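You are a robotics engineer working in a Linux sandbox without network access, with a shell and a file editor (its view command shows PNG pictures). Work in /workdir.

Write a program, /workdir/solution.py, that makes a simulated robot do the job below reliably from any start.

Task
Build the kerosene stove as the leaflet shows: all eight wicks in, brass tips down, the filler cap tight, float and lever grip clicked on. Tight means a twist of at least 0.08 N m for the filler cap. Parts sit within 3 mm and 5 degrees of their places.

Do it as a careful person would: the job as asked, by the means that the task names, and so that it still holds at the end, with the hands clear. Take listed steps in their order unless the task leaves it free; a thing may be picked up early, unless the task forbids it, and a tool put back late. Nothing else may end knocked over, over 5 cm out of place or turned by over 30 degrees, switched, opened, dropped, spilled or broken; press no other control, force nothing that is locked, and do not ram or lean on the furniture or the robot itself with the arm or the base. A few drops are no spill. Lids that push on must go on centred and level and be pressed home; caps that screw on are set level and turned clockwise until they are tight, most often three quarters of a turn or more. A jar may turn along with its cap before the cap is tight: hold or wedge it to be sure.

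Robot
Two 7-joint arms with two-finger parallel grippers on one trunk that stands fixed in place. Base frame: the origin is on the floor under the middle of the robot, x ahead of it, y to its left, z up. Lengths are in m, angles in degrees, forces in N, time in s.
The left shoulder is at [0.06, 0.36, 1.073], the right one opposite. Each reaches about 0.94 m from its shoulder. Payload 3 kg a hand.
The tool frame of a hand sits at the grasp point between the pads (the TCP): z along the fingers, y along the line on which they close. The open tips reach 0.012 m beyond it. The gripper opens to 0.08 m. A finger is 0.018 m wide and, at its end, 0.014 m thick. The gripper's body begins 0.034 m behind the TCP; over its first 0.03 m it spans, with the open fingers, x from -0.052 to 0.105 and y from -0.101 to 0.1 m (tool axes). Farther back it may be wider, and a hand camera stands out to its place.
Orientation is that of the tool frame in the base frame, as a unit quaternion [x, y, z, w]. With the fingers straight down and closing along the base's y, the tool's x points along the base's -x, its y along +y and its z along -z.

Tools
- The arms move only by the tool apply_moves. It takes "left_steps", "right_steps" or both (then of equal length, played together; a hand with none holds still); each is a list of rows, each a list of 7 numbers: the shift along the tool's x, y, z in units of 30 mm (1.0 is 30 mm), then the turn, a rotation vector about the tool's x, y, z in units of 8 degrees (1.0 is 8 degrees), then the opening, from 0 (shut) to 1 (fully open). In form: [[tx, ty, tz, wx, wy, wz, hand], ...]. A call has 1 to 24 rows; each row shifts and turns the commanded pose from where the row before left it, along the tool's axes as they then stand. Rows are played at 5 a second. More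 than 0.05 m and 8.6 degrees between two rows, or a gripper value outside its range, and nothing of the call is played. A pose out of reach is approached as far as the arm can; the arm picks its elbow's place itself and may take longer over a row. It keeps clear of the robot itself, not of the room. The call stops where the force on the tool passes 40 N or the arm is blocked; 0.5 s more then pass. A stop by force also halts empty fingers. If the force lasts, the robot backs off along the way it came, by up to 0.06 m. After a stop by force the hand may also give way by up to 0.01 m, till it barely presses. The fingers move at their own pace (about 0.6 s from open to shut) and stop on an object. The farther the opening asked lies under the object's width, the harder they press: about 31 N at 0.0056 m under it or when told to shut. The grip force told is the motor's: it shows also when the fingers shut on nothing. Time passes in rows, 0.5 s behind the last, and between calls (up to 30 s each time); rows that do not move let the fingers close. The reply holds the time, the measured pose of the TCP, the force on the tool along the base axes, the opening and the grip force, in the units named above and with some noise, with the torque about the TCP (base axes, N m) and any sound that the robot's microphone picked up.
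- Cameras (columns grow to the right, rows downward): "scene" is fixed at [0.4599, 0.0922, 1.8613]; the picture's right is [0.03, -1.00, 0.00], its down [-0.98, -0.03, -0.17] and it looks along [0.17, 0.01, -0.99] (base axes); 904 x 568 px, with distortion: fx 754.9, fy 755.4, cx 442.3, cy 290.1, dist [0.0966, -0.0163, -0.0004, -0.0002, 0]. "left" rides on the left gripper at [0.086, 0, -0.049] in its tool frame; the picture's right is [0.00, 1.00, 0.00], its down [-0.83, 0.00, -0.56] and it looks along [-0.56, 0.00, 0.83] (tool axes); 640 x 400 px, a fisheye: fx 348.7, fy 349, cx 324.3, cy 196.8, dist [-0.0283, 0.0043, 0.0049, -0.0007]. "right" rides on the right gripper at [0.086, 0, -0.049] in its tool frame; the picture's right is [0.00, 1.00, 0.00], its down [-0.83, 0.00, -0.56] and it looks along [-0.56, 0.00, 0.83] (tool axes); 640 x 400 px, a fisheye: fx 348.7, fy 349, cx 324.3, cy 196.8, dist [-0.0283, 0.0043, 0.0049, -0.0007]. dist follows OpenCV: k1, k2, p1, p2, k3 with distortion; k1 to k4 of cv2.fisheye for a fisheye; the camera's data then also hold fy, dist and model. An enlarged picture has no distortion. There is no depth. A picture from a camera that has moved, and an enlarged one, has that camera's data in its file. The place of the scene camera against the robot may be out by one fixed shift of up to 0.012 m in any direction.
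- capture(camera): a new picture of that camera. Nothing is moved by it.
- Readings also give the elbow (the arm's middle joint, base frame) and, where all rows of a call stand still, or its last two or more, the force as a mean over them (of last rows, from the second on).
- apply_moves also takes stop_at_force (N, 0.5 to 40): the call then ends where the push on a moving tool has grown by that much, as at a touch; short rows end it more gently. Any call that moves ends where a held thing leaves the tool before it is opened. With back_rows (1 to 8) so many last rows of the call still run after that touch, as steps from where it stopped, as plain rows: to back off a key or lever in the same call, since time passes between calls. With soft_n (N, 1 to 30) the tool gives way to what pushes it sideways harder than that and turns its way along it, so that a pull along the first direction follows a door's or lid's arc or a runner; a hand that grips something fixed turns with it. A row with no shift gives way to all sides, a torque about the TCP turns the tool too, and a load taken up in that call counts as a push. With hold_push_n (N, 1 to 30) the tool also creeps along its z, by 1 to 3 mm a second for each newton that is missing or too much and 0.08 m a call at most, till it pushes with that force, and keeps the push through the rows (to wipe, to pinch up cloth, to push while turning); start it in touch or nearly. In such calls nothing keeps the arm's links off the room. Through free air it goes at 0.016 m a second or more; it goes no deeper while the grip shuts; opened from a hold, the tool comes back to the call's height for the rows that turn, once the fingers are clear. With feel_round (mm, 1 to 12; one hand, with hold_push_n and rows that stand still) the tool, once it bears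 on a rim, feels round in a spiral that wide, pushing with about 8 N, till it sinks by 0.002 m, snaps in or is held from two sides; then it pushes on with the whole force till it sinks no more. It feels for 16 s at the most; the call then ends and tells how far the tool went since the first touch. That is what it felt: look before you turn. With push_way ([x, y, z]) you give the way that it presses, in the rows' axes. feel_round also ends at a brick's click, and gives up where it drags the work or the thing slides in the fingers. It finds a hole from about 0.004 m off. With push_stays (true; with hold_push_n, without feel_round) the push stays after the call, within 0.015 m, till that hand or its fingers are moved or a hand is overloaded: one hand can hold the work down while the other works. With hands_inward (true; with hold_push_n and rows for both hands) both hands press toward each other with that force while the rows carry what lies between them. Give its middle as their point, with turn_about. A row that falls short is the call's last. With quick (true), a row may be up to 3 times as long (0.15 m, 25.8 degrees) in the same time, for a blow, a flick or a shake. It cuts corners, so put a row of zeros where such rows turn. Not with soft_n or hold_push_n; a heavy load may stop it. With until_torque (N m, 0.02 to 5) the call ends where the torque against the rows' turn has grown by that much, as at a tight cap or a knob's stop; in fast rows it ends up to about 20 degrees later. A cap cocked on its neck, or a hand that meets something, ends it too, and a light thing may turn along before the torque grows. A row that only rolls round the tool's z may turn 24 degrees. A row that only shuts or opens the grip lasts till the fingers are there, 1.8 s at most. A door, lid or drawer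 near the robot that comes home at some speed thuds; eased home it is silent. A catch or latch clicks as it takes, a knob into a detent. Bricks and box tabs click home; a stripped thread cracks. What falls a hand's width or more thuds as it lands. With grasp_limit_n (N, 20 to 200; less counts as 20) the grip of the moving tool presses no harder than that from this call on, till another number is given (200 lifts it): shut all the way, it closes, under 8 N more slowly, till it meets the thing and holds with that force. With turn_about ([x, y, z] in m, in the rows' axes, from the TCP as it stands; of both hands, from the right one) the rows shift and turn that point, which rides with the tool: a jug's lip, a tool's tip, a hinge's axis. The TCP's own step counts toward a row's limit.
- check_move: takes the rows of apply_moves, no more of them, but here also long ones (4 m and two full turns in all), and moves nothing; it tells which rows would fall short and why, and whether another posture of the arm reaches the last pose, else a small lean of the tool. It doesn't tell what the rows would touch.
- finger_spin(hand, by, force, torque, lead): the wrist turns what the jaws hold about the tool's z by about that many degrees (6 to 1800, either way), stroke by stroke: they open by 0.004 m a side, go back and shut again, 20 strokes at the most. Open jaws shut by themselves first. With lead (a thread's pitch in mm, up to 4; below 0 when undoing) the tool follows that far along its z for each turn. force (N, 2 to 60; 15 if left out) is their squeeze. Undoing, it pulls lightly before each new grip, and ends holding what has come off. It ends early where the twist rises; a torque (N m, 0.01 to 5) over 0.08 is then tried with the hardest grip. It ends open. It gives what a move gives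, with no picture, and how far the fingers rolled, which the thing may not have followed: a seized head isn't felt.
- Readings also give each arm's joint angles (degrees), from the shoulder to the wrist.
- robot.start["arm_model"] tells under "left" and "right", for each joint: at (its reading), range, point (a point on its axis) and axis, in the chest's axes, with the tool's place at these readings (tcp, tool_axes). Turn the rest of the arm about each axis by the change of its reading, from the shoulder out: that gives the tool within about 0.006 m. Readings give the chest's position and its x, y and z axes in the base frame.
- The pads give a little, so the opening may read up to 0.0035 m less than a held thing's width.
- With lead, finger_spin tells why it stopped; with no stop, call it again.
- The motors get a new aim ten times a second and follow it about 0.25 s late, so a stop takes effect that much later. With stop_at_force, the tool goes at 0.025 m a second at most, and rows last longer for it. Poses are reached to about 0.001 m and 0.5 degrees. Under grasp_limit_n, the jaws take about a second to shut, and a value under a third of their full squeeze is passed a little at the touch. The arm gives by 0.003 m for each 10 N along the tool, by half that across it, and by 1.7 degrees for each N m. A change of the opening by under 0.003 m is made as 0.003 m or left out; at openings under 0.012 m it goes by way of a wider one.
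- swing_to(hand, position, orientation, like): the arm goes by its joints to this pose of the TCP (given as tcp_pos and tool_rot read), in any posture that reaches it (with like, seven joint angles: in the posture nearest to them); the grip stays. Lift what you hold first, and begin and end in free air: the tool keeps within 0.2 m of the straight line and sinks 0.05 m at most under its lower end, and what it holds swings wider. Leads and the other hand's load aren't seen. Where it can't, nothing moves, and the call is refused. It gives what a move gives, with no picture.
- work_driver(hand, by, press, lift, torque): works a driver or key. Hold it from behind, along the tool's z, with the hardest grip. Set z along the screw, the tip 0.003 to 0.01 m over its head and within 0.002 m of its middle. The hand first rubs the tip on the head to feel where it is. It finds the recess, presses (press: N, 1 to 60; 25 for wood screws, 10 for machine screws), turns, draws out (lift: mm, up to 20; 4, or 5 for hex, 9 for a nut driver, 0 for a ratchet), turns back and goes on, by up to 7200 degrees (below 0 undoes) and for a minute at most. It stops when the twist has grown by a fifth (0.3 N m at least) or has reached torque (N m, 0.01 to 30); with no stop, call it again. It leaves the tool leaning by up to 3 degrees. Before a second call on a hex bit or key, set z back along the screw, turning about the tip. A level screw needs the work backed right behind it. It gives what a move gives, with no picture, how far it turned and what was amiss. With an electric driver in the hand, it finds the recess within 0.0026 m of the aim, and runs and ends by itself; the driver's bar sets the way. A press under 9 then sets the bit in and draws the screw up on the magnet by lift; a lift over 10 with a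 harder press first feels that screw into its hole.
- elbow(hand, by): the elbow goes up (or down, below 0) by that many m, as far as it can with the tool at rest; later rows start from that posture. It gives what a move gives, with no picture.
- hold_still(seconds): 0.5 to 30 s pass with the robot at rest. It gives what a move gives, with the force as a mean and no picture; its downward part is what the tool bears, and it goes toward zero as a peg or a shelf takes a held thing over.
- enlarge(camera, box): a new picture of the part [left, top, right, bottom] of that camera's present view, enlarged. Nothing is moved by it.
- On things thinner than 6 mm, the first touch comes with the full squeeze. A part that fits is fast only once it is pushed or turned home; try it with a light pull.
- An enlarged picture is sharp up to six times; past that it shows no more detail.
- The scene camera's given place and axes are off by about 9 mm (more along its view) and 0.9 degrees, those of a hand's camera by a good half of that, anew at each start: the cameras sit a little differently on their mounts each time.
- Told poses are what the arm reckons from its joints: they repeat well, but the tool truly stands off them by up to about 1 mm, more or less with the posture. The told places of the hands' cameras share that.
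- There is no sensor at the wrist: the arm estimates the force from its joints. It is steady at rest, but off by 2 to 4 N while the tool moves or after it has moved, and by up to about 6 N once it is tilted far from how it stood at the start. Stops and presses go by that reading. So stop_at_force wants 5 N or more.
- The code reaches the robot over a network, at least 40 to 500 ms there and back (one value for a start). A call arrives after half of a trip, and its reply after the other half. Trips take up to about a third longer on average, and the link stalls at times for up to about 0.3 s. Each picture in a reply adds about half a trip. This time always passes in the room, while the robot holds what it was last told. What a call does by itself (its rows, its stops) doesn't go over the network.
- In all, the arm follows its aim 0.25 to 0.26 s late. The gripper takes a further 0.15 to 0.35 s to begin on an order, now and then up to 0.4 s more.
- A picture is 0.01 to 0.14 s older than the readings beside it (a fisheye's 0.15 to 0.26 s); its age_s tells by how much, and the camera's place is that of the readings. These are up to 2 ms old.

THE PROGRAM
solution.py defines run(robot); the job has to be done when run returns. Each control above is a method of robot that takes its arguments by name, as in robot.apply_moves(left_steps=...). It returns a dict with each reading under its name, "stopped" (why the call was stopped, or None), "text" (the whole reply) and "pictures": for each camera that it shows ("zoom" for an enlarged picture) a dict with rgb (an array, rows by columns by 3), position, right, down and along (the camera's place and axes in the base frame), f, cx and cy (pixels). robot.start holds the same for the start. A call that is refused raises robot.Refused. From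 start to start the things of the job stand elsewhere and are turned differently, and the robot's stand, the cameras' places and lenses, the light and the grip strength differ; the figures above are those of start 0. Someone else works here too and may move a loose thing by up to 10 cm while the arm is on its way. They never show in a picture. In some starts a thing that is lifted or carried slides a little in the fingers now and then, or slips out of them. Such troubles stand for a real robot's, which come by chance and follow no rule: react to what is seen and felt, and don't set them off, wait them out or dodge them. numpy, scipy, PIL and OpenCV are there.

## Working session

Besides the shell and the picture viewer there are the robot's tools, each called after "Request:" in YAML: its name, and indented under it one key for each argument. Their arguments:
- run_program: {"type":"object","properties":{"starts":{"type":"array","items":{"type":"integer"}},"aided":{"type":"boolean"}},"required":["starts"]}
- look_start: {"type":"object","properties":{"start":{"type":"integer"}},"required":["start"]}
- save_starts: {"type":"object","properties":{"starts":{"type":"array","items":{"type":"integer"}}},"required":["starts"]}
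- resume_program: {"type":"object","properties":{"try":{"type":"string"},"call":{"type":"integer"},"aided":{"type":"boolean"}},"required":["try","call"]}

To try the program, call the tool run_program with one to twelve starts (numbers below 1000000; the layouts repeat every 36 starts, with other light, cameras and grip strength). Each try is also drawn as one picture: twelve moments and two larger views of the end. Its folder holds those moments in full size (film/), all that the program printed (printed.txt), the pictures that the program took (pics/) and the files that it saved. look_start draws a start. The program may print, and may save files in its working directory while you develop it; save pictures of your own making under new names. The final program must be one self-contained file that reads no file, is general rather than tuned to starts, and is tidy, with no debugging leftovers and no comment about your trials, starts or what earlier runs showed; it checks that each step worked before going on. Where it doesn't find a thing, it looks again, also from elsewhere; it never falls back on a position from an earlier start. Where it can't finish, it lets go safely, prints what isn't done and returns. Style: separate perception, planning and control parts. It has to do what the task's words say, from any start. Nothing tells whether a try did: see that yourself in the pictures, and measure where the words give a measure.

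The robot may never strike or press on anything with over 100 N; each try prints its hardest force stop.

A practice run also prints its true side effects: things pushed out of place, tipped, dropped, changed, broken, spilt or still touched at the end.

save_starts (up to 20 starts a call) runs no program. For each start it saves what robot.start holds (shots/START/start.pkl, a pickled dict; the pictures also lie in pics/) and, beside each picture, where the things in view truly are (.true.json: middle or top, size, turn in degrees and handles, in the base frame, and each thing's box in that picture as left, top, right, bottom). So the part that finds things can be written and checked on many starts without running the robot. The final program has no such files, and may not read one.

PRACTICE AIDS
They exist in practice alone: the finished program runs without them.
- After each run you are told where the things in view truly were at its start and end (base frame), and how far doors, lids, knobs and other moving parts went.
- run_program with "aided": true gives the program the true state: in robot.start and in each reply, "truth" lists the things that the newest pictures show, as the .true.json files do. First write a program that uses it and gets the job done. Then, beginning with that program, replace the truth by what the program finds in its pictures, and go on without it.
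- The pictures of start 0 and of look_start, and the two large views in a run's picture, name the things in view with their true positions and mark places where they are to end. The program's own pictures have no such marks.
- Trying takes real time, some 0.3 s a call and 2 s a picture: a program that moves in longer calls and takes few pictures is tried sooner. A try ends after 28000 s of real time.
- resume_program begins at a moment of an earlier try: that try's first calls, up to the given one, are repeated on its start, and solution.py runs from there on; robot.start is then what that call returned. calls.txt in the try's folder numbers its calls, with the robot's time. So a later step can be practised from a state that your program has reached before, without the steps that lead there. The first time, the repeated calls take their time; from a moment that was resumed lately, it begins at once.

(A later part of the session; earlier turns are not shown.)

```bash
cd /workdir; cat src/e_planning.py src/f_planner.py | head -c 29000
```

```text
# ======================================================================================
# Planning
# ======================================================================================

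FAST, STEADY, SLOW, SINKING = 0.048, 0.02, 0.009, 0.013     # metres a row


class Kinematics:
    """One arm's joints: where they put the tool, and which angles reach a pose with the elbow up."""

    def __init__(self, model, chest, tool):
        self.at, (self.low, self.high) = np.array(model["at"]), np.array(model["range"]).T
        self.points, self.axes = carry(chest, model["point"]), unit(np.array(model["axis"]) @ chest[:3, :3].T)
        self.tool = tool
        swing, stretch, nod, roll = grid(np.arange(-90, 91, 15), (0, 0.5, 1), (-35, 0, 35),
                                         np.arange(self.low[6] + 15, self.high[6], 20))
        self.seeds = np.stack([swing, 70 * stretch - 25, 0 * roll, 150 - 95 * stretch, 0 * roll,
                               55 + 25 * stretch + nod, roll], 1)
        self.seed_poses = self.forward(self.seeds)[0]

    def forward(self, joints):
        """The tool's pose, and a point on each joint's axis and that axis."""
        pose, points, axes = frame(position=0 * joints[..., :3]), [], []
        for i, (point, axis) in enumerate(zip(self.points, self.axes)):
            points.append(carry(pose, point))
            axes.append(pose[..., :3, :3] @ axis)
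            angle, cross = np.radians(joints[..., i] - self.at[i])[..., None, None], np.cross(np.eye(3), axis)
            rotation = np.eye(3) + np.sin(angle) * cross + (1 - np.cos(angle)) * (cross @ cross)
            pose = pose @ frame(rotation, point - rotation @ point)
        return pose @ self.tool, np.stack(points, -2), np.stack(axes, -2)

    def solve(self, poses):
        """Joint angles for a stack of poses, and how strained they are (infinite where none reach)."""
        weights = np.array([0.1, 0.1, 0.1, 1])
        a, b = [(p[:, :3] * weights).reshape(len(p), -1) for p in (poses, self.seed_poses)]
        joints = self.seeds[np.argmin(np.sum(b * b, 1) - 2 * a @ b.T, 1)]
        for k in range(24):
            tool, points, axes = self.forward(joints)
            rotation = Rotation.from_matrix(poses[:, :3, :3] @ np.swapaxes(tool[:, :3, :3], 1, 2)).as_rotvec()
            miss = np.hstack([poses[:, :3, 3] - tool[:, :3, 3], 0.3 * rotation])
            slopes = np.concatenate([np.cross(axes, tool[:, None, :3, 3] - points), 0.3 * axes], 2)
            pull = np.array([0, 0, 0.003, 0, 0, 0, 0]) * (k < 18)
            gain = slopes @ np.swapaxes(slopes, 1, 2) + np.diag(pull + 0.001)
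            step = np.linalg.solve(gain, slopes @ miss[..., None] - (pull * np.radians(joints))[..., None])[..., 0]
            step /= np.maximum(np.abs(step).max(1, keepdims=True) / 0.4, 1)
            joints = np.clip(joints + np.degrees(step), self.low + 4, self.high - 4)
        room = np.minimum(joints - self.low, self.high - joints)
        strain = np.sum(np.clip(1 - room / 25, 0, 1) ** 2, 1) * 2 + (np.maximum(70 - joints[:, 3], 0) / 22) ** 2
        strain += (joints[:, 2] / 40) ** 2 + (joints[:, 4] / 110) ** 2
        return joints, np.where((np.linalg.norm(miss, axis=1) < 2 * MM) & (joints[:, 3] > 40), strain, np.inf)

    def bones(self, joints):
        """Eight points along the forearm, and two along the hand."""
        tool, points, _ = self.forward(joints)
        elbow, wrist = points[..., 3:4, :], points[..., 5:6, :]
        hand = carry(tool, [[0, 0, -0.2], [0, 0, -0.08]])
        return np.concatenate([elbow + np.linspace(0, 1, 8)[:, None] * (wrist - elbow), hand], -2)


def clearance(points, pillars, enough):
    """For each set of points its least distance from the pillars, counted up to `enough`."""
    flat = points.reshape(-1, 3)
    gaps = np.full(len(flat), enough)
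    low = np.flatnonzero(flat[:, 2] < pillars[:, 7].max() + enough)
    low = low[np.argsort(flat[low, 2])]
    xs, ys, zs = flat[low].T.copy()
    for x, y, yaw, length, width, inner, outer, top in pillars:
        count, span = np.searchsorted(zs, top + enough), np.hypot(length, width) + outer + enough
        near = np.flatnonzero((np.abs(xs[:count] - x) < span) & (np.abs(ys[:count] - y) < span))
        (cos, sin), dx, dy = polar(1, yaw), xs[near] - x, ys[near] - y
        out = np.hypot(np.maximum(np.abs(cos * dx + sin * dy) - length, 0),
                       np.maximum(np.abs(cos * dy - sin * dx) - width, 0))
        gap = np.hypot(np.maximum(np.maximum(inner - out, out - outer), 0), np.maximum(zs[near] - top, 0))
        gaps[low[near]] = np.minimum(gaps[low[near]], gap)
    return gaps.reshape(points.shape[:-1]).min(-1)


def gaps_at(poses, skin, pillars, least, enough):
    """The clearance of a skin at each pose; where that is under `least`, a sparse part of the skin tells."""
    gaps = np.full(len(poses), enough)
    for step in (23, 5, 1):
        open_ = gaps >= least
        if open_.any():
            gaps[open_] = clearance(carry(poses[open_], skin[::step]), pillars, enough if step == 1 else least)
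    return gaps


def straight(start, goal, spin=None):
    """The way from start to goal, as a function of the share done; `spin` is its turn about the vertical."""
    if spin is None:
        spin = wrapped(heading(goal @ turn("z", 90)) - heading(start @ turn("z", 90)))
    rest = untwist(inverse(start) @ turn("z", -spin) @ goal)[3:]

    def way(share):
        poses = turn("z", share * spin) @ start @ twist(np.outer(share, [0, 0, 0, *rest]))
        poses[:, :3, 3] = start[:3, 3] + np.outer(share, (goal - start)[:3, 3])
        return poses
    return way


def jointwise(kinematics, start, goal, ends):
    """The way on which all joints turn evenly between the two sets of angles in `ends`."""
    first, last = untwist(inverse(kinematics.forward(ends)[0]) @ np.array([start, goal]))

    def way(share):
        mix = share[:, None]
        return kinematics.forward(ends[0] + mix * (ends[1] - ends[0]))[0] @ twist(first + mix * (last - first))
    return way


def paced(way, pace):
    """Poses along a way that ease in and out, at most `pace` and 8 degrees apart, and that sink gently."""
    share = np.linspace(0, 1, 41)
    poses = way(share)
    steps = np.linalg.norm(untwist(inverse(poses[:-1]) @ poses[1:]).reshape(-1, 2, 3), axis=2)
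    steps = np.column_stack([steps, -np.diff(poses[:, 2, 3])]) / [pace, np.radians(8), SINKING]
    rows = np.concatenate([[0], np.cumsum(steps.max(1) + 1e-6)])
    count = int(np.ceil(rows[-1] + 1.5)) if rows[-1] > 0.5 else 1
    speeds = np.minimum(np.minimum(np.arange(1, count + 1), np.arange(count, 0, -1)) / 2.5, 1)
    return way(np.interp(np.cumsum(speeds) / speeds.sum() * rows[-1], rows, share))


Option = namedtuple("Option", "cost arm pose joints index")
Transfer = namedtuple("Transfer", "cost arm part source pick grasp target final", defaults=[False])
Shove = namedtuple("Shove", "cost arm part start move width")
TILTS = {side * tilt for side in (1, -1) for tilt in (0, 10, 20, 27, 34, 40, 44, 48, 54, 62, 70, 80, 90, 105, 120)}
HEADROOM, PUSH_GAP = 0.06, 4 * MM
HAND_SKIN = np.vstack([PALM.skin(12 * MM), WRIST.skin(14 * MM)])


def rest_pose(hand):
    """Out of the other arm's way, with the camera turned toward the middle of the table."""
    side = 1 if hand == "left" else -1
    return shift(0.44, 0.46 * side, 1.09) @ hand_down(180 - 60 * side, -28)


def grasps(part, tilt, low, upright):
    """Poses of the tool in a part's frame, with the fingers `tilt` degrees off its axis.

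    Unless the part is upright they close along its y."""
    kind = part.kind
    spin, side = grid(np.arange(0, 360, 10) if upright else (0, 180), (1, -1) if kind.wall else (1,))
    if kind.sides:
        along_rib = (spin + 90 * side) % (360 // kind.sides) == 0
        spin, side = spin[along_rib], side[along_rib]
    height = low * MM + PAD_HALF * np.abs(polar(1, tilt)).sum()
    return turn("z", spin) @ shift(0, side * kind.wall * MM, height) @ hand_down(0, tilt) @ shift(z=-PAD_MIDDLE)


def ways_to_hold(part, source, target):
    """The ways of holding a part that is to go from one pose to another, the best first: each a cost and grasps."""
    ways = [(k, grasps(part, tilt, low, lean(source) < 10)) for tilt in TILTS for k, low in enumerate(part.kind.lows)]
    if part.small and min(lean(source), lean(target)) > 60:
        end_to_end = turn("y", 90) @ turn("z", [90, -90]) @ shift(z=-PAD_MIDDLE)
        ways += [(0.5, frame(position=part.shape.middle) @ turn("z", tilt) @ end_to_end) for tilt in (0, 12, -12, 24, -24)]
    ways = [(cost, held[(slant(source @ held) < 65) & (slant(target @ held) < 92)]) for cost, held in ways]
    return sorted(((cost + (slant(source @ held) + slant(target @ held)).min() / 50, held) for cost, held in ways if len(held)),
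                  key=lambda way: way[0])


def slant(tool):
    """By how many degrees the fingers point off straight down."""
    return 180 - lean(tool)


def thickness(part, grasp, play=0.0):
    """A part's thickness between the pads when it is held so, with some play (mm) added."""
    return (part.shape.height if abs(grasp[2, 1]) > 0.7 else part.kind.width * MM) + play * MM


def pushes(skin, way, width, side):
    """Poses of the tool just behind a thing that is to be pushed toward the heading `way`, and their costs.

    It is pushed by the finger on that `side`, or by both where that is 0."""
    rolls = side * np.array([0, 10, 20, 28]) if side else (-24, -16, -8, 0, 8, 16, 24)
    face, tilt, roll, height = grid((0, 90, 180, 270), (-20, -10, 0, 12, 24, 36, 42, 48), rolls, (0.1, 0.45))
    turns, ahead = hand_down(face, tilt) @ turn("x", roll), carry(turn("z", -way), skin)
    tips = np.vstack([block.skin(4 * MM) for block in fingers(width).solids[::4] if side * block.pose[1, 3] >= 0])
    tips = carry(turns, tips)
    z = ahead[:, 2].min() + np.maximum(height * np.ptp(ahead[:, 2]), 2 * MM) - tips[..., 2].min(1)
    touching = tips[..., 2] + z[:, None] < ahead[:, 2].max()
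    x = ahead[:, 0].min() - PUSH_GAP - np.where(touching, tips[..., 0], -1).max(1)
    y = (ahead[:, 1].min() + ahead[:, 1].max()) / 2 - (tips[..., 1] * touching).sum(1) / touching.sum(1)
    return turn("z", way) @ shift(x, y, z) @ turns, np.abs(tilt) / 40 + np.abs(roll) / 20 + 2 * height + 0.5 * abs(side)


def inside_mat(points, overhang=0):
    """How far inside the mat's edge points lie that are given in its frame."""
    return np.min(MAT.solids[0].half[:2] + [0, overhang] - np.abs(points[:, :2]), 1)


def as_source(part):
    """A part's pose as a stack of one, with its y level unless it is upright."""
    level = part.round and lean(part.pose) >= 10
    return (with_axis(part.pose[:3, 3], part.pose[:3, 2]) if level else part.pose)[None]


def seatings(part, seat):
    """The poses over its seat in which a part may be let go, and their costs."""
    drop, spin = grid(range(len(part.kind.drops)), np.arange(0, 360, 10 if part.round else 360 / part.kind.sides))
    return seat @ shift(z=np.array(part.kind.drops)[drop] * MM) @ turn("z", spin), 0.5 * drop


class Planner:
    """Chooses hands, grasps, viewpoints and routes that keep clear of everything in the scene."""

    def __init__(self, scene, arms):
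        self.scene, self.arms = scene, arms
        self.shunned = []
        self.resting = {a: a.kinematics.bones(a.kinematics.solve(rest_pose(a.hand)[None])[0])[0] for a in arms}

    def crowding(self, poses, width, thing=None, held=False, room=1 * MM):
        """The cost of standing at each pose for being near things: infinite where the hand would touch one.

        The fingers may touch `thing`; the rest of the hand only if the thing is held and so moves along."""
        costs, fingertips = np.zeros(len(poses)), fingers(width).skin(4 * MM)
        for skin, pillars, least, span, weight in (
                (HAND_SKIN, self.scene.pillars(thing if held else None), room + 3.5 * MM, 25 * MM, 3),
                (fingertips, self.scene.obstacles(thing), room, 7 * MM, 1.5),
                (fingertips, self.scene.ground(), 0.8 * room, 1 * MM, 0)):
            free = np.isfinite(costs)
            gaps = gaps_at(poses[free], skin, pillars, least, least + span)
            costs[free] += np.where(gaps >= least, weight * (1 - (gaps - least) / span) ** 2, np.inf)
        return costs

    def blocked(self, eyes, targets, *ignored):
        """Which of the eyes have something between them and their targets."""
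        lines = targets[..., None, :] + np.linspace(0.04, 0.8, 40)[:, None] * (eyes - targets)[:, None]
        return clearance(lines, self.scene.obstacles(*ignored), 2 * MM) < 1.5 * MM

    def working(self, poses, width, part, held=False):
        """The cost of each pose for working on a part: crowding, and loose things in the camera's way just above it."""
        costs, scene = self.crowding(poses, width, part, held), self.scene
        free = np.isfinite(costs)
        eyes = carry(raised(poses[free], 0.025), self.arms[0].lens[:3, 3])
        costs[free] += 4 * self.blocked(eyes, poses[free, :3, 3], part, scene.tank, *[p for p in scene.parts if p.fitted])
        return costs

    def cheapest(self, arm, poses, costs, joints=None, headroom=0.0):
        """The pose that suits an arm best, coming from the given joint angles, or None."""
        for shunned_arm, pose in self.shunned:
            alike = np.linalg.norm((poses - pose)[:, :3] * [0.1, 0.1, 0.1, 1], axis=(1, 2)) < 0.05
            costs = costs + 6 * alike * (shunned_arm is arm)
        usable = np.flatnonzero(np.isfinite(costs))
        if not len(usable):
            return None
        angles, strain = arm.kinematics.solve(poses[usable])
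        if headroom:
            strain = np.maximum(strain, arm.kinematics.solve(raised(poses[usable], headroom))[1])
        bones = arm.kinematics.bones(angles)
        other = np.vstack([b for a, b in self.resting.items() if a is not arm])
        apart = np.linalg.norm(bones[:, :, None] - other, axis=3).min((1, 2))
        total = costs[usable] + strain + np.abs(angles - (arm.joints if joints is None else joints)).max(1) / 250
        total[(apart < 0.24) | (clearance(bones[:, :8], self.scene.pillars(), 0.1) < 0.08)] = np.inf
        best = np.argmin(total)
        if not np.isfinite(total[best]):
            return None
        return Option(total[best], arm, poses[usable[best]], angles[best], usable[best])

    def viewpoint(self, target, distance, angle, arms=None, unlike=(), ignored=()):
        """A pose from which a camera sees the target `angle` degrees off the vertical, and not from the ways
        in `unlike`; None if no hand can."""
        yaw, tilt, aside = grid(np.arange(0, 360, 15), (34, 22, 10, -2, -14), (-18, -6, 6))
        options = []
        for arm in arms or self.arms:
            turned = hand_down(yaw, tilt) @ arm.lens
            sight = (turned @ turn("x", -aside))[:, :3, 2]
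            poses = frame(turned[:, :3, :3], target - distance * sight) @ inverse(arm.lens)
            costs = self.crowding(poses, arm.width, room=15 * MM) + np.abs(angle_between(sight, -UP) - angle) / 12
            costs += 4 * self.blocked(target - distance * sight, target, *ignored) + np.abs(aside) / 40
            for way in unlike:
                costs += np.maximum(1.4 * angle - angle_between(sight, way), 0) / 10
            options.append(self.cheapest(arm, poses, costs))
        return best_of(options)

    def picks(self, part, sources, held):
        """Poses of the tool for taking a part at each of the sources by each of the grasps, and their costs."""
        poses, width = (sources[:, None] @ held).reshape(-1, 4, 4), thickness(part, held[0], part.kind.play[0])
        tips, lifted, sunk = fingers(width).skin(6 * MM), np.zeros(len(poses)), np.ones(len(poses), bool)
        beneath = self.scene.ground() if lean(sources[0]) < 60 else self.scene.pillars(part)
        deepest = PAD_HALF * np.abs(polar(1, slant(poses))).sum(0)
        while sunk.any():
            sunk[sunk] = clearance(carry(poses[sunk], tips), beneath, 2 * MM) < 1.2 * MM
            sunk &= lifted < deepest - 2.2 * MM
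            poses[sunk], lifted[sunk] = raised(poses[sunk], 0.5 * MM), lifted[sunk] + 0.5 * MM
        return poses, lifted / (4 * MM) + self.working(poses, width, part)

    def can_take(self, part):
        sources = as_source(part)
        return any(np.isfinite(self.picks(part, sources, held)[1]).any() for _, held in ways_to_hold(part, *sources[[0, 0]]))

    def placing(self, arm, part, grasp, targets, costs, joints=None):
        """The best pose of the tool for setting down a part that it holds so, at one of the targets; or None."""
        poses, width = targets @ grasp, thickness(part, grasp, part.kind.play[1])
        return self.cheapest(arm, poses, costs + self.working(poses, width, part, held=True), joints, HEADROOM)

    def transfer(self, part, sources, targets, costs):
        """The best way of taking a part from one of the sources to one of the targets, or None."""
        best = None
        for base, held in ways_to_hold(part, sources[0], targets[0]):
            if best and best.cost < base + 1.5:
                break
            arms = [arm for arm in self.arms if len(sources) == 1 or self.placing(arm, part, held[0], targets, costs)]
            poses, pick_costs = self.picks(part, sources, held) if arms else (None, None)
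            for arm in arms:
                pick = self.cheapest(arm, poses, base + pick_costs, headroom=HEADROOM)
                if pick and not (best and best.cost < pick.cost):
                    source = sources[pick.index // len(held)]
                    grasp = inverse(source) @ pick.pose
                    put = self.placing(arm, part, grasp, targets, costs, pick.joints)
                    if put:
                        best = best_of([best, Transfer(pick.cost + put.cost, arm, part, source, pick.pose, grasp,
                                                       targets[put.index])])
        return best

    def free_spots(self, part, margin):
        """Points on the mat where a part has that margin all round, and how much room each has."""
        spots = np.stack(grid(np.arange(-0.15, 0.151, 0.01), np.arange(-0.465, 0.466, 0.015), [0]), 1)
        overhang = 0.08 if part.kind.sides else 0      # three legs stand firm across the mat's end
        spots = carry(self.scene.mat.pose, spots[inside_mat(spots, overhang) > max(0.5 * part.shape.radius, 0.03)])
        room = clearance(spots[:, None], self.scene.obstacles(part), 0.15)
        for other in self.scene.things(part):
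            room = np.minimum(room, np.linalg.norm((spots - other.middle)[:, :2], axis=1) - other.shape.radius)
        free = room > (part.shape.radius if lean(part.pose) < 60 else part.shape.size) + margin
        return spots[free], room[free]

    def resting_places(self, part):
        """Poses in which a part can be laid down in the open, on its side if it lies so now."""
        spots, room = self.free_spots(part, 15 * MM)
        chosen = []
        for spot in spots[np.argsort(0.05 * np.linalg.norm(spots - self.scene.tank.pose[:3, 3], axis=1) - room)]:
            if all(np.linalg.norm(spot - other) > 0.045 for other in chosen):
                chosen.append(spot)
        lying = turn("y", lean(part.pose)) if lean(part.pose) > 60 else np.eye(4)
        lying = shift(*-carry(lying, part.shape.middle)[:2], -carry(lying, part.shape.skin())[:, 2].min()) @ lying
        yaws = turn("z", np.arange(0, 360, 20) if lean(lying) > 10 else [0])
        return (frame(position=np.reshape(chosen[:16], (-1, 1, 3))) @ yaws @ lying).reshape(-1, 4, 4)

    def toward_seat(self, part):
        """The transfer of a part to its seat, or else to a place from which it can get there; or None."""
        seats = seatings(part, self.scene.seat(part))
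        direct = self.transfer(part, as_source(part), *seats)
        if (not direct or direct.cost > 9) and self.can_take(part):
            places = self.resting_places(part)
            for _ in range(3):
                onward = self.transfer(part, places, *seats) if len(places) else None
                if onward is None or direct and direct.cost < onward.cost + 2:
                    break
                spins = turn("z", np.arange(0, 360, 10) if lean(onward.source) < 10 else [0])
                first = self.transfer(part, as_source(part), raised(onward.source, 1 * MM) @ spins, 0)
                if first:
                    return first
                places = places[np.abs(places - onward.source).max((1, 2)) > 0.06]
        return direct and direct._replace(final=True)

    def out_of_the_way(self, other, busy):
        """The transfer of a standing part to a spot farther from the busy points, or None."""
        spots, room = self.free_spots(other, 12 * MM)
        now, *apart = np.linalg.norm((np.vstack([other.middle, spots])[:, None] - busy)[..., :2], axis=2).min(1)
        gain = np.minimum(apart, 0.3) + 0.3 * np.minimum(room - other.shape.radius, 0.05)
        best = [k for k in np.argsort(-gain)[:8] if apart[k] > now + 0.02]
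        if not best:
            return None
        targets = frame(position=spots[best, None] + 1.5 * MM * UP) @ turn("z", np.arange(0, 360, 30))
        return self.transfer(other, as_source(other), targets.reshape(-1, 4, 4), np.repeat(-40 * (gain[best] - gain.max()), 12))

    def openness(self, part, points):
        """How much room there is for the hand's body round each point."""
        radius, angle = grid((0.02, 0.045, 0.07, 0.1), np.arange(0, 360, 20))
        around = points[:, None] * [1, 1, 0] + np.stack([*polar(radius, angle), self.scene.floor + 0.04 + 0 * angle], 1)
        return (clearance(around[..., None, :], self.scene.obstacles(part), 0.02) / 0.02 * (0.13 - radius)).sum(1)

    def shove(self, part):
        """A push with a fingertip that takes a part into more open space, or None."""
        skin, obstacles = carry(part.pose, part.shape.skin(4 * MM)), self.scene.obstacles(part)
        ways, lengths = grid(np.arange(0, 360, 15), (0.02, 0.035, 0.05, 0.07))
        moves = np.stack([*polar(lengths, ways), 0 * ways], 1)
        swept = clearance(skin + np.linspace(0.2, 1, 7)[:, None, None, None] * moves[:, None], obstacles, 2 * MM).min(0)
        inside = inside_mat(carry(inverse(self.scene.mat.pose), part.middle + moves))
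        gain = self.openness(part, part.middle + moves) - self.openness(part, part.middle[None])
        usable = (swept >= clearance(skin, obstacles, 2 * MM) - 0.3 * MM) & (inside > part.shape.size) & (gain > 0.05)
        best = None
        for k in np.flatnonzero(usable)[np.argsort(-gain[usable])]:
            if best and best.cost < 2.5 - 3 * gain[k]:
                break
            for width, side in ((FULL_WIDTH, 1), (FULL_WIDTH, -1), (6 * MM, 0)):
                poses, costs = pushes(skin, ways[k], width, side)
                for share in (0, 1, 0.5, 0.25, 0.75):
                    free = np.isfinite(costs)
                    moved = frame(position=share * (moves[k] + PUSH_GAP * unit(moves[k]))) @ poses[free]
                    costs[free] += self.crowding(moved, width, part if share else None, held=share > 0) / 5
                for arm in self.arms:
                    push = self.cheapest(arm, poses, costs - 3 * gain[k], headroom=HEADROOM)
                    best = best_of([best, push and Shove(push.cost, arm, part, push.pose, moves[k], width)])
        return best

    def next_move(self, part):
        """The next transfer or shove that gets a part nearer to its seat, if need be by clearing the way; or None."""
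        move = self.toward_seat(part)
        if move:
            return move
        busy = np.array([part.middle, self.scene.seat(part)[:3, 3]])
        gaps = {other: np.linalg.norm((other.middle - busy)[:, :2], axis=1).min() - other.shape.radius
                for other in self.scene.things(part, self.scene.tank, self.scene.rack)
                if not other.fitted and other.shape is not WICK and lean(other.pose) < 10}
        near = [other for other in sorted(gaps, key=gaps.get)[:3] if gaps[other] < 0.13]
        clearings = [move for move in (self.out_of_the_way(other, busy) for other in near) if move]

        def opens(clearing, plan):
            stood, clearing.part.pose = clearing.part.pose, clearing.target
            possible = plan(part)
            clearing.part.pose = stood
            return possible

        move = next((c for c in clearings if opens(c, self.toward_seat)), None)
        if not move and part.pose[2, 3] < self.scene.floor + 0.03 and (part.small or lean(part.pose) > 60):
            move = self.shove(part) or next((c for c in clearings if opens(c, self.shove)), None)
        return move or next(iter(clearings), None)

    def poke(self, part, top):
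        """The pose in which the tip of the shut fingers bears on the middle of a part's top; or None."""
        yaw, tilt = grid(np.arange(0, 360, 15), (0, 10, -10, 20, -20, 30, -30, 40))
        poses = frame(position=top) @ hand_down(yaw, tilt) @ shift(PAD_HALF * np.sign(tilt), 0, -TIP)
        costs = self.crowding(poses, 0, part) + np.abs(tilt) / 20
        return best_of([self.cheapest(arm, poses, costs, headroom=HEADROOM) for arm in self.arms])

    def stroke(self, part):
        """The longest clockwise turn for which a hand can hold a part on its seat: the pose to begin in, and the degrees."""
        kind, step, options = part.kind, 5, []
        seat = frame(position=self.scene.seat(part)[:3, 3] + THREAD_LENGTH * UP)
        for tilt in (0, 10, -10, 20, -20):
            poses = seat @ turn("z", np.arange(0, 360, step)) @ grasps(part, tilt, kind.lows[0], True)[0]
            free = np.isfinite(self.crowding(poses, (kind.width + kind.play[1]) * MM, part, room=2 * MM))
            for arm in self.arms:
                joints, strain = arm.kinematics.solve(poses)
                smooth = free & (strain < 2) & (np.abs(joints - np.roll(joints, 1, 0)).max(1) < 25)
                arcs = step * (np.cumprod([np.roll(smooth, k) for k in range(19)], 0).sum(0) - 1)
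                option = self.cheapest(arm, poses, np.where(arcs >= 20, abs(tilt) / 5 - arcs / 10, np.inf), headroom=HEADROOM)
                options.append((option, arcs[option.index]) if option else None)
            if any(options):
                return min(filter(None, options), key=lambda entry: entry[0].cost)
        return None, 0

    def hover(self, pose, points, pillars, gap):
        """The pose raised so far that the points, which ride on it, are `gap` clear of the pillars."""
        rises = np.arange(0.01, 0.25, 0.003)
        clear = clearance(carry(raised(pose, rises), points), pillars, 2 * gap) >= gap
        return raised(pose, rises[np.argmax(clear)])

    def route(self, arm, goal):
        """The ways up, across and down to a goal, as low as the things between allow; None if there are none."""
        start, kinematics = arm.pose, arm.kinematics
        if np.linalg.norm((goal - start)[:2, 3]) < 6 * MM and np.abs(goal - start)[:3, :3].max() < 0.06:
            return None, None, straight(start, goal)
        skin, pillars = np.vstack([HAND_SKIN, fingers(arm.width).skin(6 * MM), arm.cargo()]), self.scene.pillars(arm.load)
        for level in min(start[2, 3], goal[2, 3]) + np.arange(0, 0.42, 0.012):
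            a, b = (raised(p, max(level - p[2, 3], 0)) for p in (start, goal))
            if clearance(carry(np.array([a, b]), skin), pillars, 0.03).min() < 0.018:
                continue
            ends, strain = kinematics.solve(np.array([a, b]))
            curved = jointwise(kinematics, a, b, ends)
            spin = wrapped(np.diff(heading(curved(np.linspace(0, 1, 40)) @ turn("z", 90)))).sum()
            for way in (straight(a, b, spin), curved):
                poses = paced(way, 0.02)
                if (way is curved or kinematics.solve(poses)[1].max() < min(strain.max(), 3) + 0.5) \
                        and clearance(carry(poses, skin), pillars, 0.03).min() >= 0.017:
                    return straight(start, a), way, straight(b, goal)
        return None


def best_of(options):
    return min((o for o in options if o), key=lambda o: o.cost, default=None)
```

```bash
cd /workdir; cat src/g_control.py src/h_lookout.py
```

```text
# ======================================================================================
# Control
# ======================================================================================

CAP_SQUEEZE, FULL_SQUEEZE = 26, 200         # N; with the first the pads slip on the tight cap before the tank turns
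TIGHT = 0.08                                # N m
PATIENCE = 30                               # steps in a row that fit no part; a setback counts as three


class Setback(Exception):
    """A step did not work; the job takes stock and tries again."""


class Replan(Exception):
    """A plan turned out not to fit; the job makes another."""


class Arm:
    """One arm with its gripper and camera, and its latest readings."""

    def __init__(self, robot, hand):
        self.robot, self.hand = robot, hand
        self.offset, self.mount = np.zeros(3), np.eye(4)
        self.load = self.grasp = None
        self.clicked = self.swung = False
        self.read(robot.start)
        chest = frame(np.array(robot.start["chest axes"]).T, robot.start["chest position"])
        self.kinematics = Kinematics(robot.start["arm_model"][hand], chest, self.pose)
        self.fisheye = robot.start["pictures"][hand]
        self.lens = inverse(self.pose) @ camera_pose(self.fisheye)
        self.opening = self.width

    def read(self, reply):
        def value(name):
            return np.array(reply[f"{self.hand}_{name}"], float)
        self.pose = frame(Rotation.from_quat(value("tool_rot")).as_matrix(), value("tcp_pos") + self.offset)
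        self.joints, self.width = value("joint angles"), float(value("gripper_width"))
        self.force, self.torque = value("wrist_force"), value("torque")
        self.stopped = reply["stopped"]
        self.clicked |= any(sound in str(reply.get("heard")) for sound in ("snap", "click"))
        self.settled = False
        if self.load:
            self.load.pose = self.pose @ inverse(self.grasp)
            self.check_hold()

    def rows(self, poses, start=None):
        poses = np.array([self.pose if start is None else start, *poses])
        steps = untwist(inverse(poses[:-1]) @ poses[1:]) / np.repeat([0.03, np.radians(8)], 3)
        return [[*map(float, step), float(np.clip(self.opening / FULL_WIDTH, 0, 1))] for step in steps]

    def can_follow(self, poses):
        reply = self.robot.check_move(**{self.hand + "_steps": self.rows(poses[::-(len(poses) // 24 + 1)][::-1])})
        return not any("fall short" in key for key in reply)

    def follow(self, poses, start=None, **options):
        """Moves the tool through the poses; False if it was stopped on the way."""
        rows = self.rows(poses, start)
        for first in range(0, len(rows), 24):
            self.read(self.robot.apply_moves(**{self.hand + "_steps": rows[first:first + 24]}, **options))
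            if self.stopped:
                return False
        return True

    def glide(self, goal, pace=STEADY, **options):
        return self.follow(paced(straight(self.pose, goal), pace), **options)

    def swing(self, pose, joints):
        self.read(self.robot.swing_to(hand=self.hand, position=pose[:3, 3].tolist(), like=joints.tolist(),
                                      orientation=Rotation.from_matrix(pose[:3, :3]).as_quat().tolist()))

    def set_jaws(self, opening, **options):
        self.opening = opening
        self.follow([self.pose], **options)

    def holds(self, part, grasp):
        """Whether the opening is what it is with that part held so."""
        width = thickness(part, grasp)
        return max(width - 3.5 * MM, 0.4 * width) < self.width < width + 2.5 * MM

    def check_hold(self):
        """Tells by the opening whether the load is still between the pads as it was."""
        part = self.load
        if self.width < 0.6 * MM:
            self.load = None
            part.lose()
            raise Setback(f"the {part.name} has slipped out of the fingers")
        if not (self.swung or self.holds(part, self.grasp)):
            self.swung = True
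            raise Setback(f"the {part.name} has turned in the fingers")

    def cargo(self):
        """Points all over the load in the tool frame, and wherever it may be if it has swung in the fingers."""
        points = carry(inverse(self.grasp), self.load.shape.skin(6 * MM)) if self.load else np.zeros((0, 3))
        if self.swung:
            nod, roll = grid(*[np.arange(-90, 91, 22.5)] * 2)
            points = np.vstack([points, *carry(turn("y", nod) @ turn("x", roll), points[::29])])
        return points

    def settle(self):
        if not self.settled:
            self.read(self.robot.hold_still(seconds=0.5))
            self.settled = True

    def look(self, target, radius):
        """A view of the ball of that radius about the target, or None if it lies outside the camera's picture."""
        self.settle()
        local = carry(inverse(self.pose @ self.lens @ self.mount), target)
        off_axis, (rows, columns) = np.arctan2(np.hypot(*local[:2]), local[2]), self.fisheye["rgb"].shape[:2]
        bent = off_axis * (1 + np.dot(self.fisheye["dist"], off_axis ** np.arange(2, 10, 2)))
        middle = np.array([self.fisheye["cx"], self.fisheye["cy"]]) + self.fisheye["f"] * bent * unit(local[:2])
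        half = self.fisheye["f"] * np.arctan(radius / np.linalg.norm(local))
        box = np.clip([middle - half, middle + half], 0, [columns, rows]).round().astype(int)
        if off_axis > 1.3 or np.any(box[1] - box[0] < max(0.7 * half, 12)):
            return None
        picture = self.robot.enlarge(camera=self.hand, box=box.ravel().tolist())["pictures"]["zoom"]
        return View(picture, self.pose, self.lens, self.mount, self.width)


class Mover:
    """Takes the arms from place to place, one at a time, while the other rests out of the way."""

    def __init__(self, arms, planner):
        self.arms, self.planner = arms, planner

    def rest(self, arm):
        """Takes an arm to its resting place and unwinds its joints there."""
        goal = rest_pose(arm.hand)
        if np.linalg.norm((arm.pose - goal)[:3, 3]) > 0.02:
            self.drive(arm, self.planner.route(arm, goal))
        joints = arm.kinematics.solve(goal[None])[0][0]
        if np.abs(arm.joints - joints).max() > 30:
            arm.swing(goal, joints)
        if not arm.load and arm.opening < FULL_WIDTH:
            arm.set_jaws(FULL_WIDTH)

    def travel(self, arm, goal, onward=None, opening=None):
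        """Takes an arm to the goal, in a posture from which it also reaches the pose `onward`."""
        for other in self.arms:
            if other is not arm:
                self.rest(other)
        beyond = [] if onward is None else [straight(goal, onward)]
        for _ in range(2):
            if opening is not None:
                arm.set_jaws(opening)
            route = self.planner.route(arm, goal)
            if route and arm.can_follow(np.vstack([paced(way, FAST) for way in (*route, *beyond) if way])):
                return self.drive(arm, route)
            self.rest(arm)
        self.planner.shunned.append((arm, goal if onward is None else onward))
        raise Replan(f"the {arm.hand} arm cannot get there")

    def drive(self, arm, route):
        if route is None:
            raise Setback(f"the {arm.hand} arm has no free way")
        for way, pace, guard in zip(route, (STEADY, FAST, STEADY), ({}, {}, {"stop_at_force": 15} if arm.load else {})):
            ends = way(np.array([0.0, 1.0])) if way else None
            if way and np.abs(ends[1] - ends[0]).max() > 1 * MM and not arm.follow(paced(way, pace), ends[0], **guard):
                raise Setback(f"the {arm.hand} arm was stopped: {arm.stopped}")


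class Lookout:
    """Takes the cameras to where they see what is wanted, and keeps the scene up to date."""

    def __init__(self, scene, planner, mover):
        self.scene, self.planner, self.mover, self.arms = scene, planner, mover, mover.arms

    def go_and_see(self, target, distance, angle, arms=None, unlike=(), ignored=()):
        """Brings a camera to bear on the target; gives its arm, or None if no hand gets there."""
        for _ in range(3):
            option = self.planner.viewpoint(target, distance, angle, arms, unlike, ignored)
            if option is None:
                break
            try:
                self.mover.travel(option.arm, option.pose)
                return option.arm
            except Replan:
                continue
        return None

    def find_tank(self):
        """Looks down on the table from one place after another till the tank shows."""
        for arm, y in zip(self.arms[::-1] * 2, (-0.05, 0.05, -0.3, 0.3)):
            self.mover.travel(arm, shift(0.47, y, 1.18) @ hand_down(180, 14))
            for middle in green_rings(arm.look(carry(arm.pose @ arm.lens, 0.45 * UP), 0.4)):
                view = arm.look(middle, 0.15)
                pose = view and find_tank(view)
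                if pose is not None:
                    return pose
        raise Setback("the tank is not to be seen")

    def calibrate(self, arm):
        """Finds out how an arm's camera sits, from the fingers and from the tank; gives the tank's pose."""
        arm.mount = np.eye(4)
        arm.set_jaws(FULL_WIDTH)
        centre, views, sightings, tcp = self.scene.tank.pose[:3, 3], [], [], None
        for angle in (35, 35, 5, 25, 40, 15):
            if self.go_and_see(centre + 0.1 * UP, 0.25, angle, [arm], [unit(centre + 0.1 * UP - v.eye) for v in views]):
                view = arm.look(centre + 0.06 * UP, 0.125)
                pose = fit_tank(view, self.scene.tank.pose)
                if score([view], TANK, pose) > 0.4:
                    views.append(view)
                    sightings.append(pose)
                if tcp is None:
                    tcp = find_tcp(arm.look(arm.pose[:3, 3], 0.07))
            if len(views) >= 3:
                mount, tank, miss = calibrate(arm.lens, views, sightings, tcp)
                DBG("calibrated", arm.hand, mount, tank, miss, tcp)
                if miss < 1.5 * MM:
                    arm.mount = mount
                    return tank
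        raise Setback(f"the {arm.hand} camera gives no steady view of the tank")

    def get_bearings(self):
        """Finds the tank, and makes both arms and their cameras agree on where it is."""
        scene = self.scene
        scene.tank.pose, scene.unseen = None, min(arm.pose[2, 3] for arm in self.arms) - 0.06
        scene.tank.pose = self.find_tank()
        scene.unseen = scene.floor + TALLEST
        scene.tank.pose = self.calibrate(self.arms[1])
        offset = (scene.tank.pose - self.calibrate(self.arms[0]))[:3, 3]
        if np.linalg.norm(offset) > 4 * MM:
            raise Setback("the arms disagree on where the tank is")
        self.arms[0].offset += offset

    def survey(self, angle):
        """Views of the whole mat from above."""
        views, centre = [], self.scene.tank.pose[:3, 3] + [-0.07, 0, 0]
        for y in (0.12, 0.36, -0.12, -0.36):
            arm = self.go_and_see(centre + [0, y, 0], 0.44, angle, [self.arms[int(y < 0)]], ignored=self.scene.things())
            if arm:
                views += [arm.look(centre + [0, y + aside, 0], 0.23) for aside in (-0.24, 0, 0.24) if abs(y + aside) < 0.4]
        return [view for view in views if view]

    def close_views(self, part, point):
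        """Views of a thing from near by and from different sides."""
        views, distance = [], 0.16 + 1.6 * part.shape.size
        for angle in (42, 42, 30) if part.small else (30, 30):
            arm = self.go_and_see(point, distance, angle, unlike=[unit(point - view.eye) for view in views], ignored=[part])
            view = arm and arm.look(point, 1.1 * part.shape.size + 0.016)
            if view:
                views.append(view)
        return views

    def inspect(self, part, point):
        """Finds how a small part lies that is near a point; False if it is not there."""
        scene, views = self.scene, self.close_views(part, point)
        poses = any_poses(views, part.shape, point, scene.floor, scene.bodies(part), 6)
        DBG("views", part.name, [v.index for v in views])
        return scene.choose(views, part, poses, 0.5)

    def find_again(self, part):
        """Looks how a part has come to lie that was set down or pushed."""
        if part.small:
            found = self.inspect(part, part.middle)
        else:
            found = self.scene.choose(self.close_views(part, part.middle), part, [part.pose], 0.45)
        if not found:
            raise Setback(f"the {part.name} is not where it was left")

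    def take_stock(self):
        """Finds all that is loose on the table, as far as it is not where it was."""
        scene = self.scene
        loose = [scene.rack, *sorted((p for p in scene.parts if not p.fitted), key=lambda p: (len(p.kind.cues), -p.shape.radius))]
        views = []
        for angle in (0, 25):
            scene.unseen = scene.floor + TALLEST
            views += self.survey(angle)
            if scene.score(views, scene.tank, scene.tank.pose) < 0.5 and not scene.find_tank_again(views):
                missing = [scene.tank.name]
                continue
            for thing in loose:
                DBG("  stock", thing.name, thing.pose is not None and scene.score(views, thing, thing.pose))
                if thing.pose is not None and scene.score(views, thing, thing.pose) < 0.42:
                    thing.lose()
            for thing in (scene.mat, *loose):
                if thing.pose is None and not thing.small:
                    scene.find(views, thing)
            if all(thing.pose is not None for thing in (scene.mat, *loose) if not thing.small):
                scene.unseen = None
                for part in loose:
                    if part.pose is None:
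                        any(self.inspect(part, spot) for spot in scene.spots(views, part))
            missing = [thing.name for thing in (scene.mat, *loose) if thing.pose is None]
            if not missing:
                return
        raise Setback("not to be seen: " + ", ".join(missing))

    def confirm(self, arm, part):
        """Checks from over a part that it still lies as it did; gives the small move that it has made."""
        view = arm.look(part.middle, 1.15 * part.shape.size + 0.008)
        pose, value = self.scene.follow([view], part, 5) if view else (None, 0)
        DBG("confirm", part, pose, value)
        if value < 0.4:
            part.lose()
            self.planner.shunned.append((arm, arm.pose))
            raise Setback(f"the {part.name} is no longer where it was")
        moved, before, part.pose = pose @ inverse(part.pose), part.middle, pose
        if np.linalg.norm(part.middle - before) > 2.5 * MM:
            raise Replan(f"the {part.name} has shifted")
        return moved

    def confirm_tank(self, arm, seat):
        """Checks from over a seat where the tank is."""
        scene = self.scene
        view = arm.look((seat[:3, 3] + scene.tank.middle) / 2, 0.11) or arm.look(seat[:3, 3], 0.11)
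        pose, value = scene.follow([view], scene.tank, 8) if view else (None, 0)
        DBG("tank", scene.tank, pose, value)
        if value < 0.35:
            self.planner.shunned.append((arm, arm.pose))
            raise Setback("the tank is no longer where it was")
        scene.move_tank(pose)

    def both_views(self, arm, part, point, radius):
        """Views of a point near the tank from the working hand and from the resting one."""
        other = self.arms[arm is self.arms[0]]
        views = [arm.look(point, radius)]
        wide = other.look(self.scene.tank.middle + 0.02 * UP, 0.13)
        near = other.look(point, radius)
        if wide and near:
            for view in (wide, near):
                view.hidden_by += [(fingers(arm.width), arm.pose), (PALM, arm.pose), (WRIST, arm.pose)]
            if self.scene.register(wide):
                near.pose[:3, 3] = wide.eye
                views.append(near)
        return [view for view in views if view]

    def check_load(self, arm):
        """Measures how the held part sits in the fingers."""
        part = arm.load
        views = self.both_views(arm, part, part.middle, 1.1 * part.shape.size + 0.008)
        pose, value = self.scene.in_hand(views, part, arm.pose)
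        DBG("held", part, pose, value, len(views))
        if value < 0.35:
            arm.swung = True
            raise Setback(f"the {part.name} is not in the fingers as it should be")
        part.pose, arm.grasp = pose, inverse(pose) @ arm.pose

    def check_seat(self, arm, part, highest):
        """Measures where a part has come to rest on its seat; gives its offset from that, and its lean."""
        seat = self.scene.seat(part)
        self.confirm_tank(arm, seat)
        seat = self.scene.seat(part)
        views = self.both_views(arm, part, carry(seat, part.shape.middle) + highest / 2 * UP, 1.1 * part.shape.size + highest / 2)
        pose, value = self.scene.on_seat(views, part, highest)
        DBG("seat", part, pose, value, len(views))
        if value < 0.4:
            part.lose()
            raise Setback(f"the {part.name} is not on its seat")
        part.pose = pose
        return part.middle - carry(seat, part.shape.middle), lean(pose)
```

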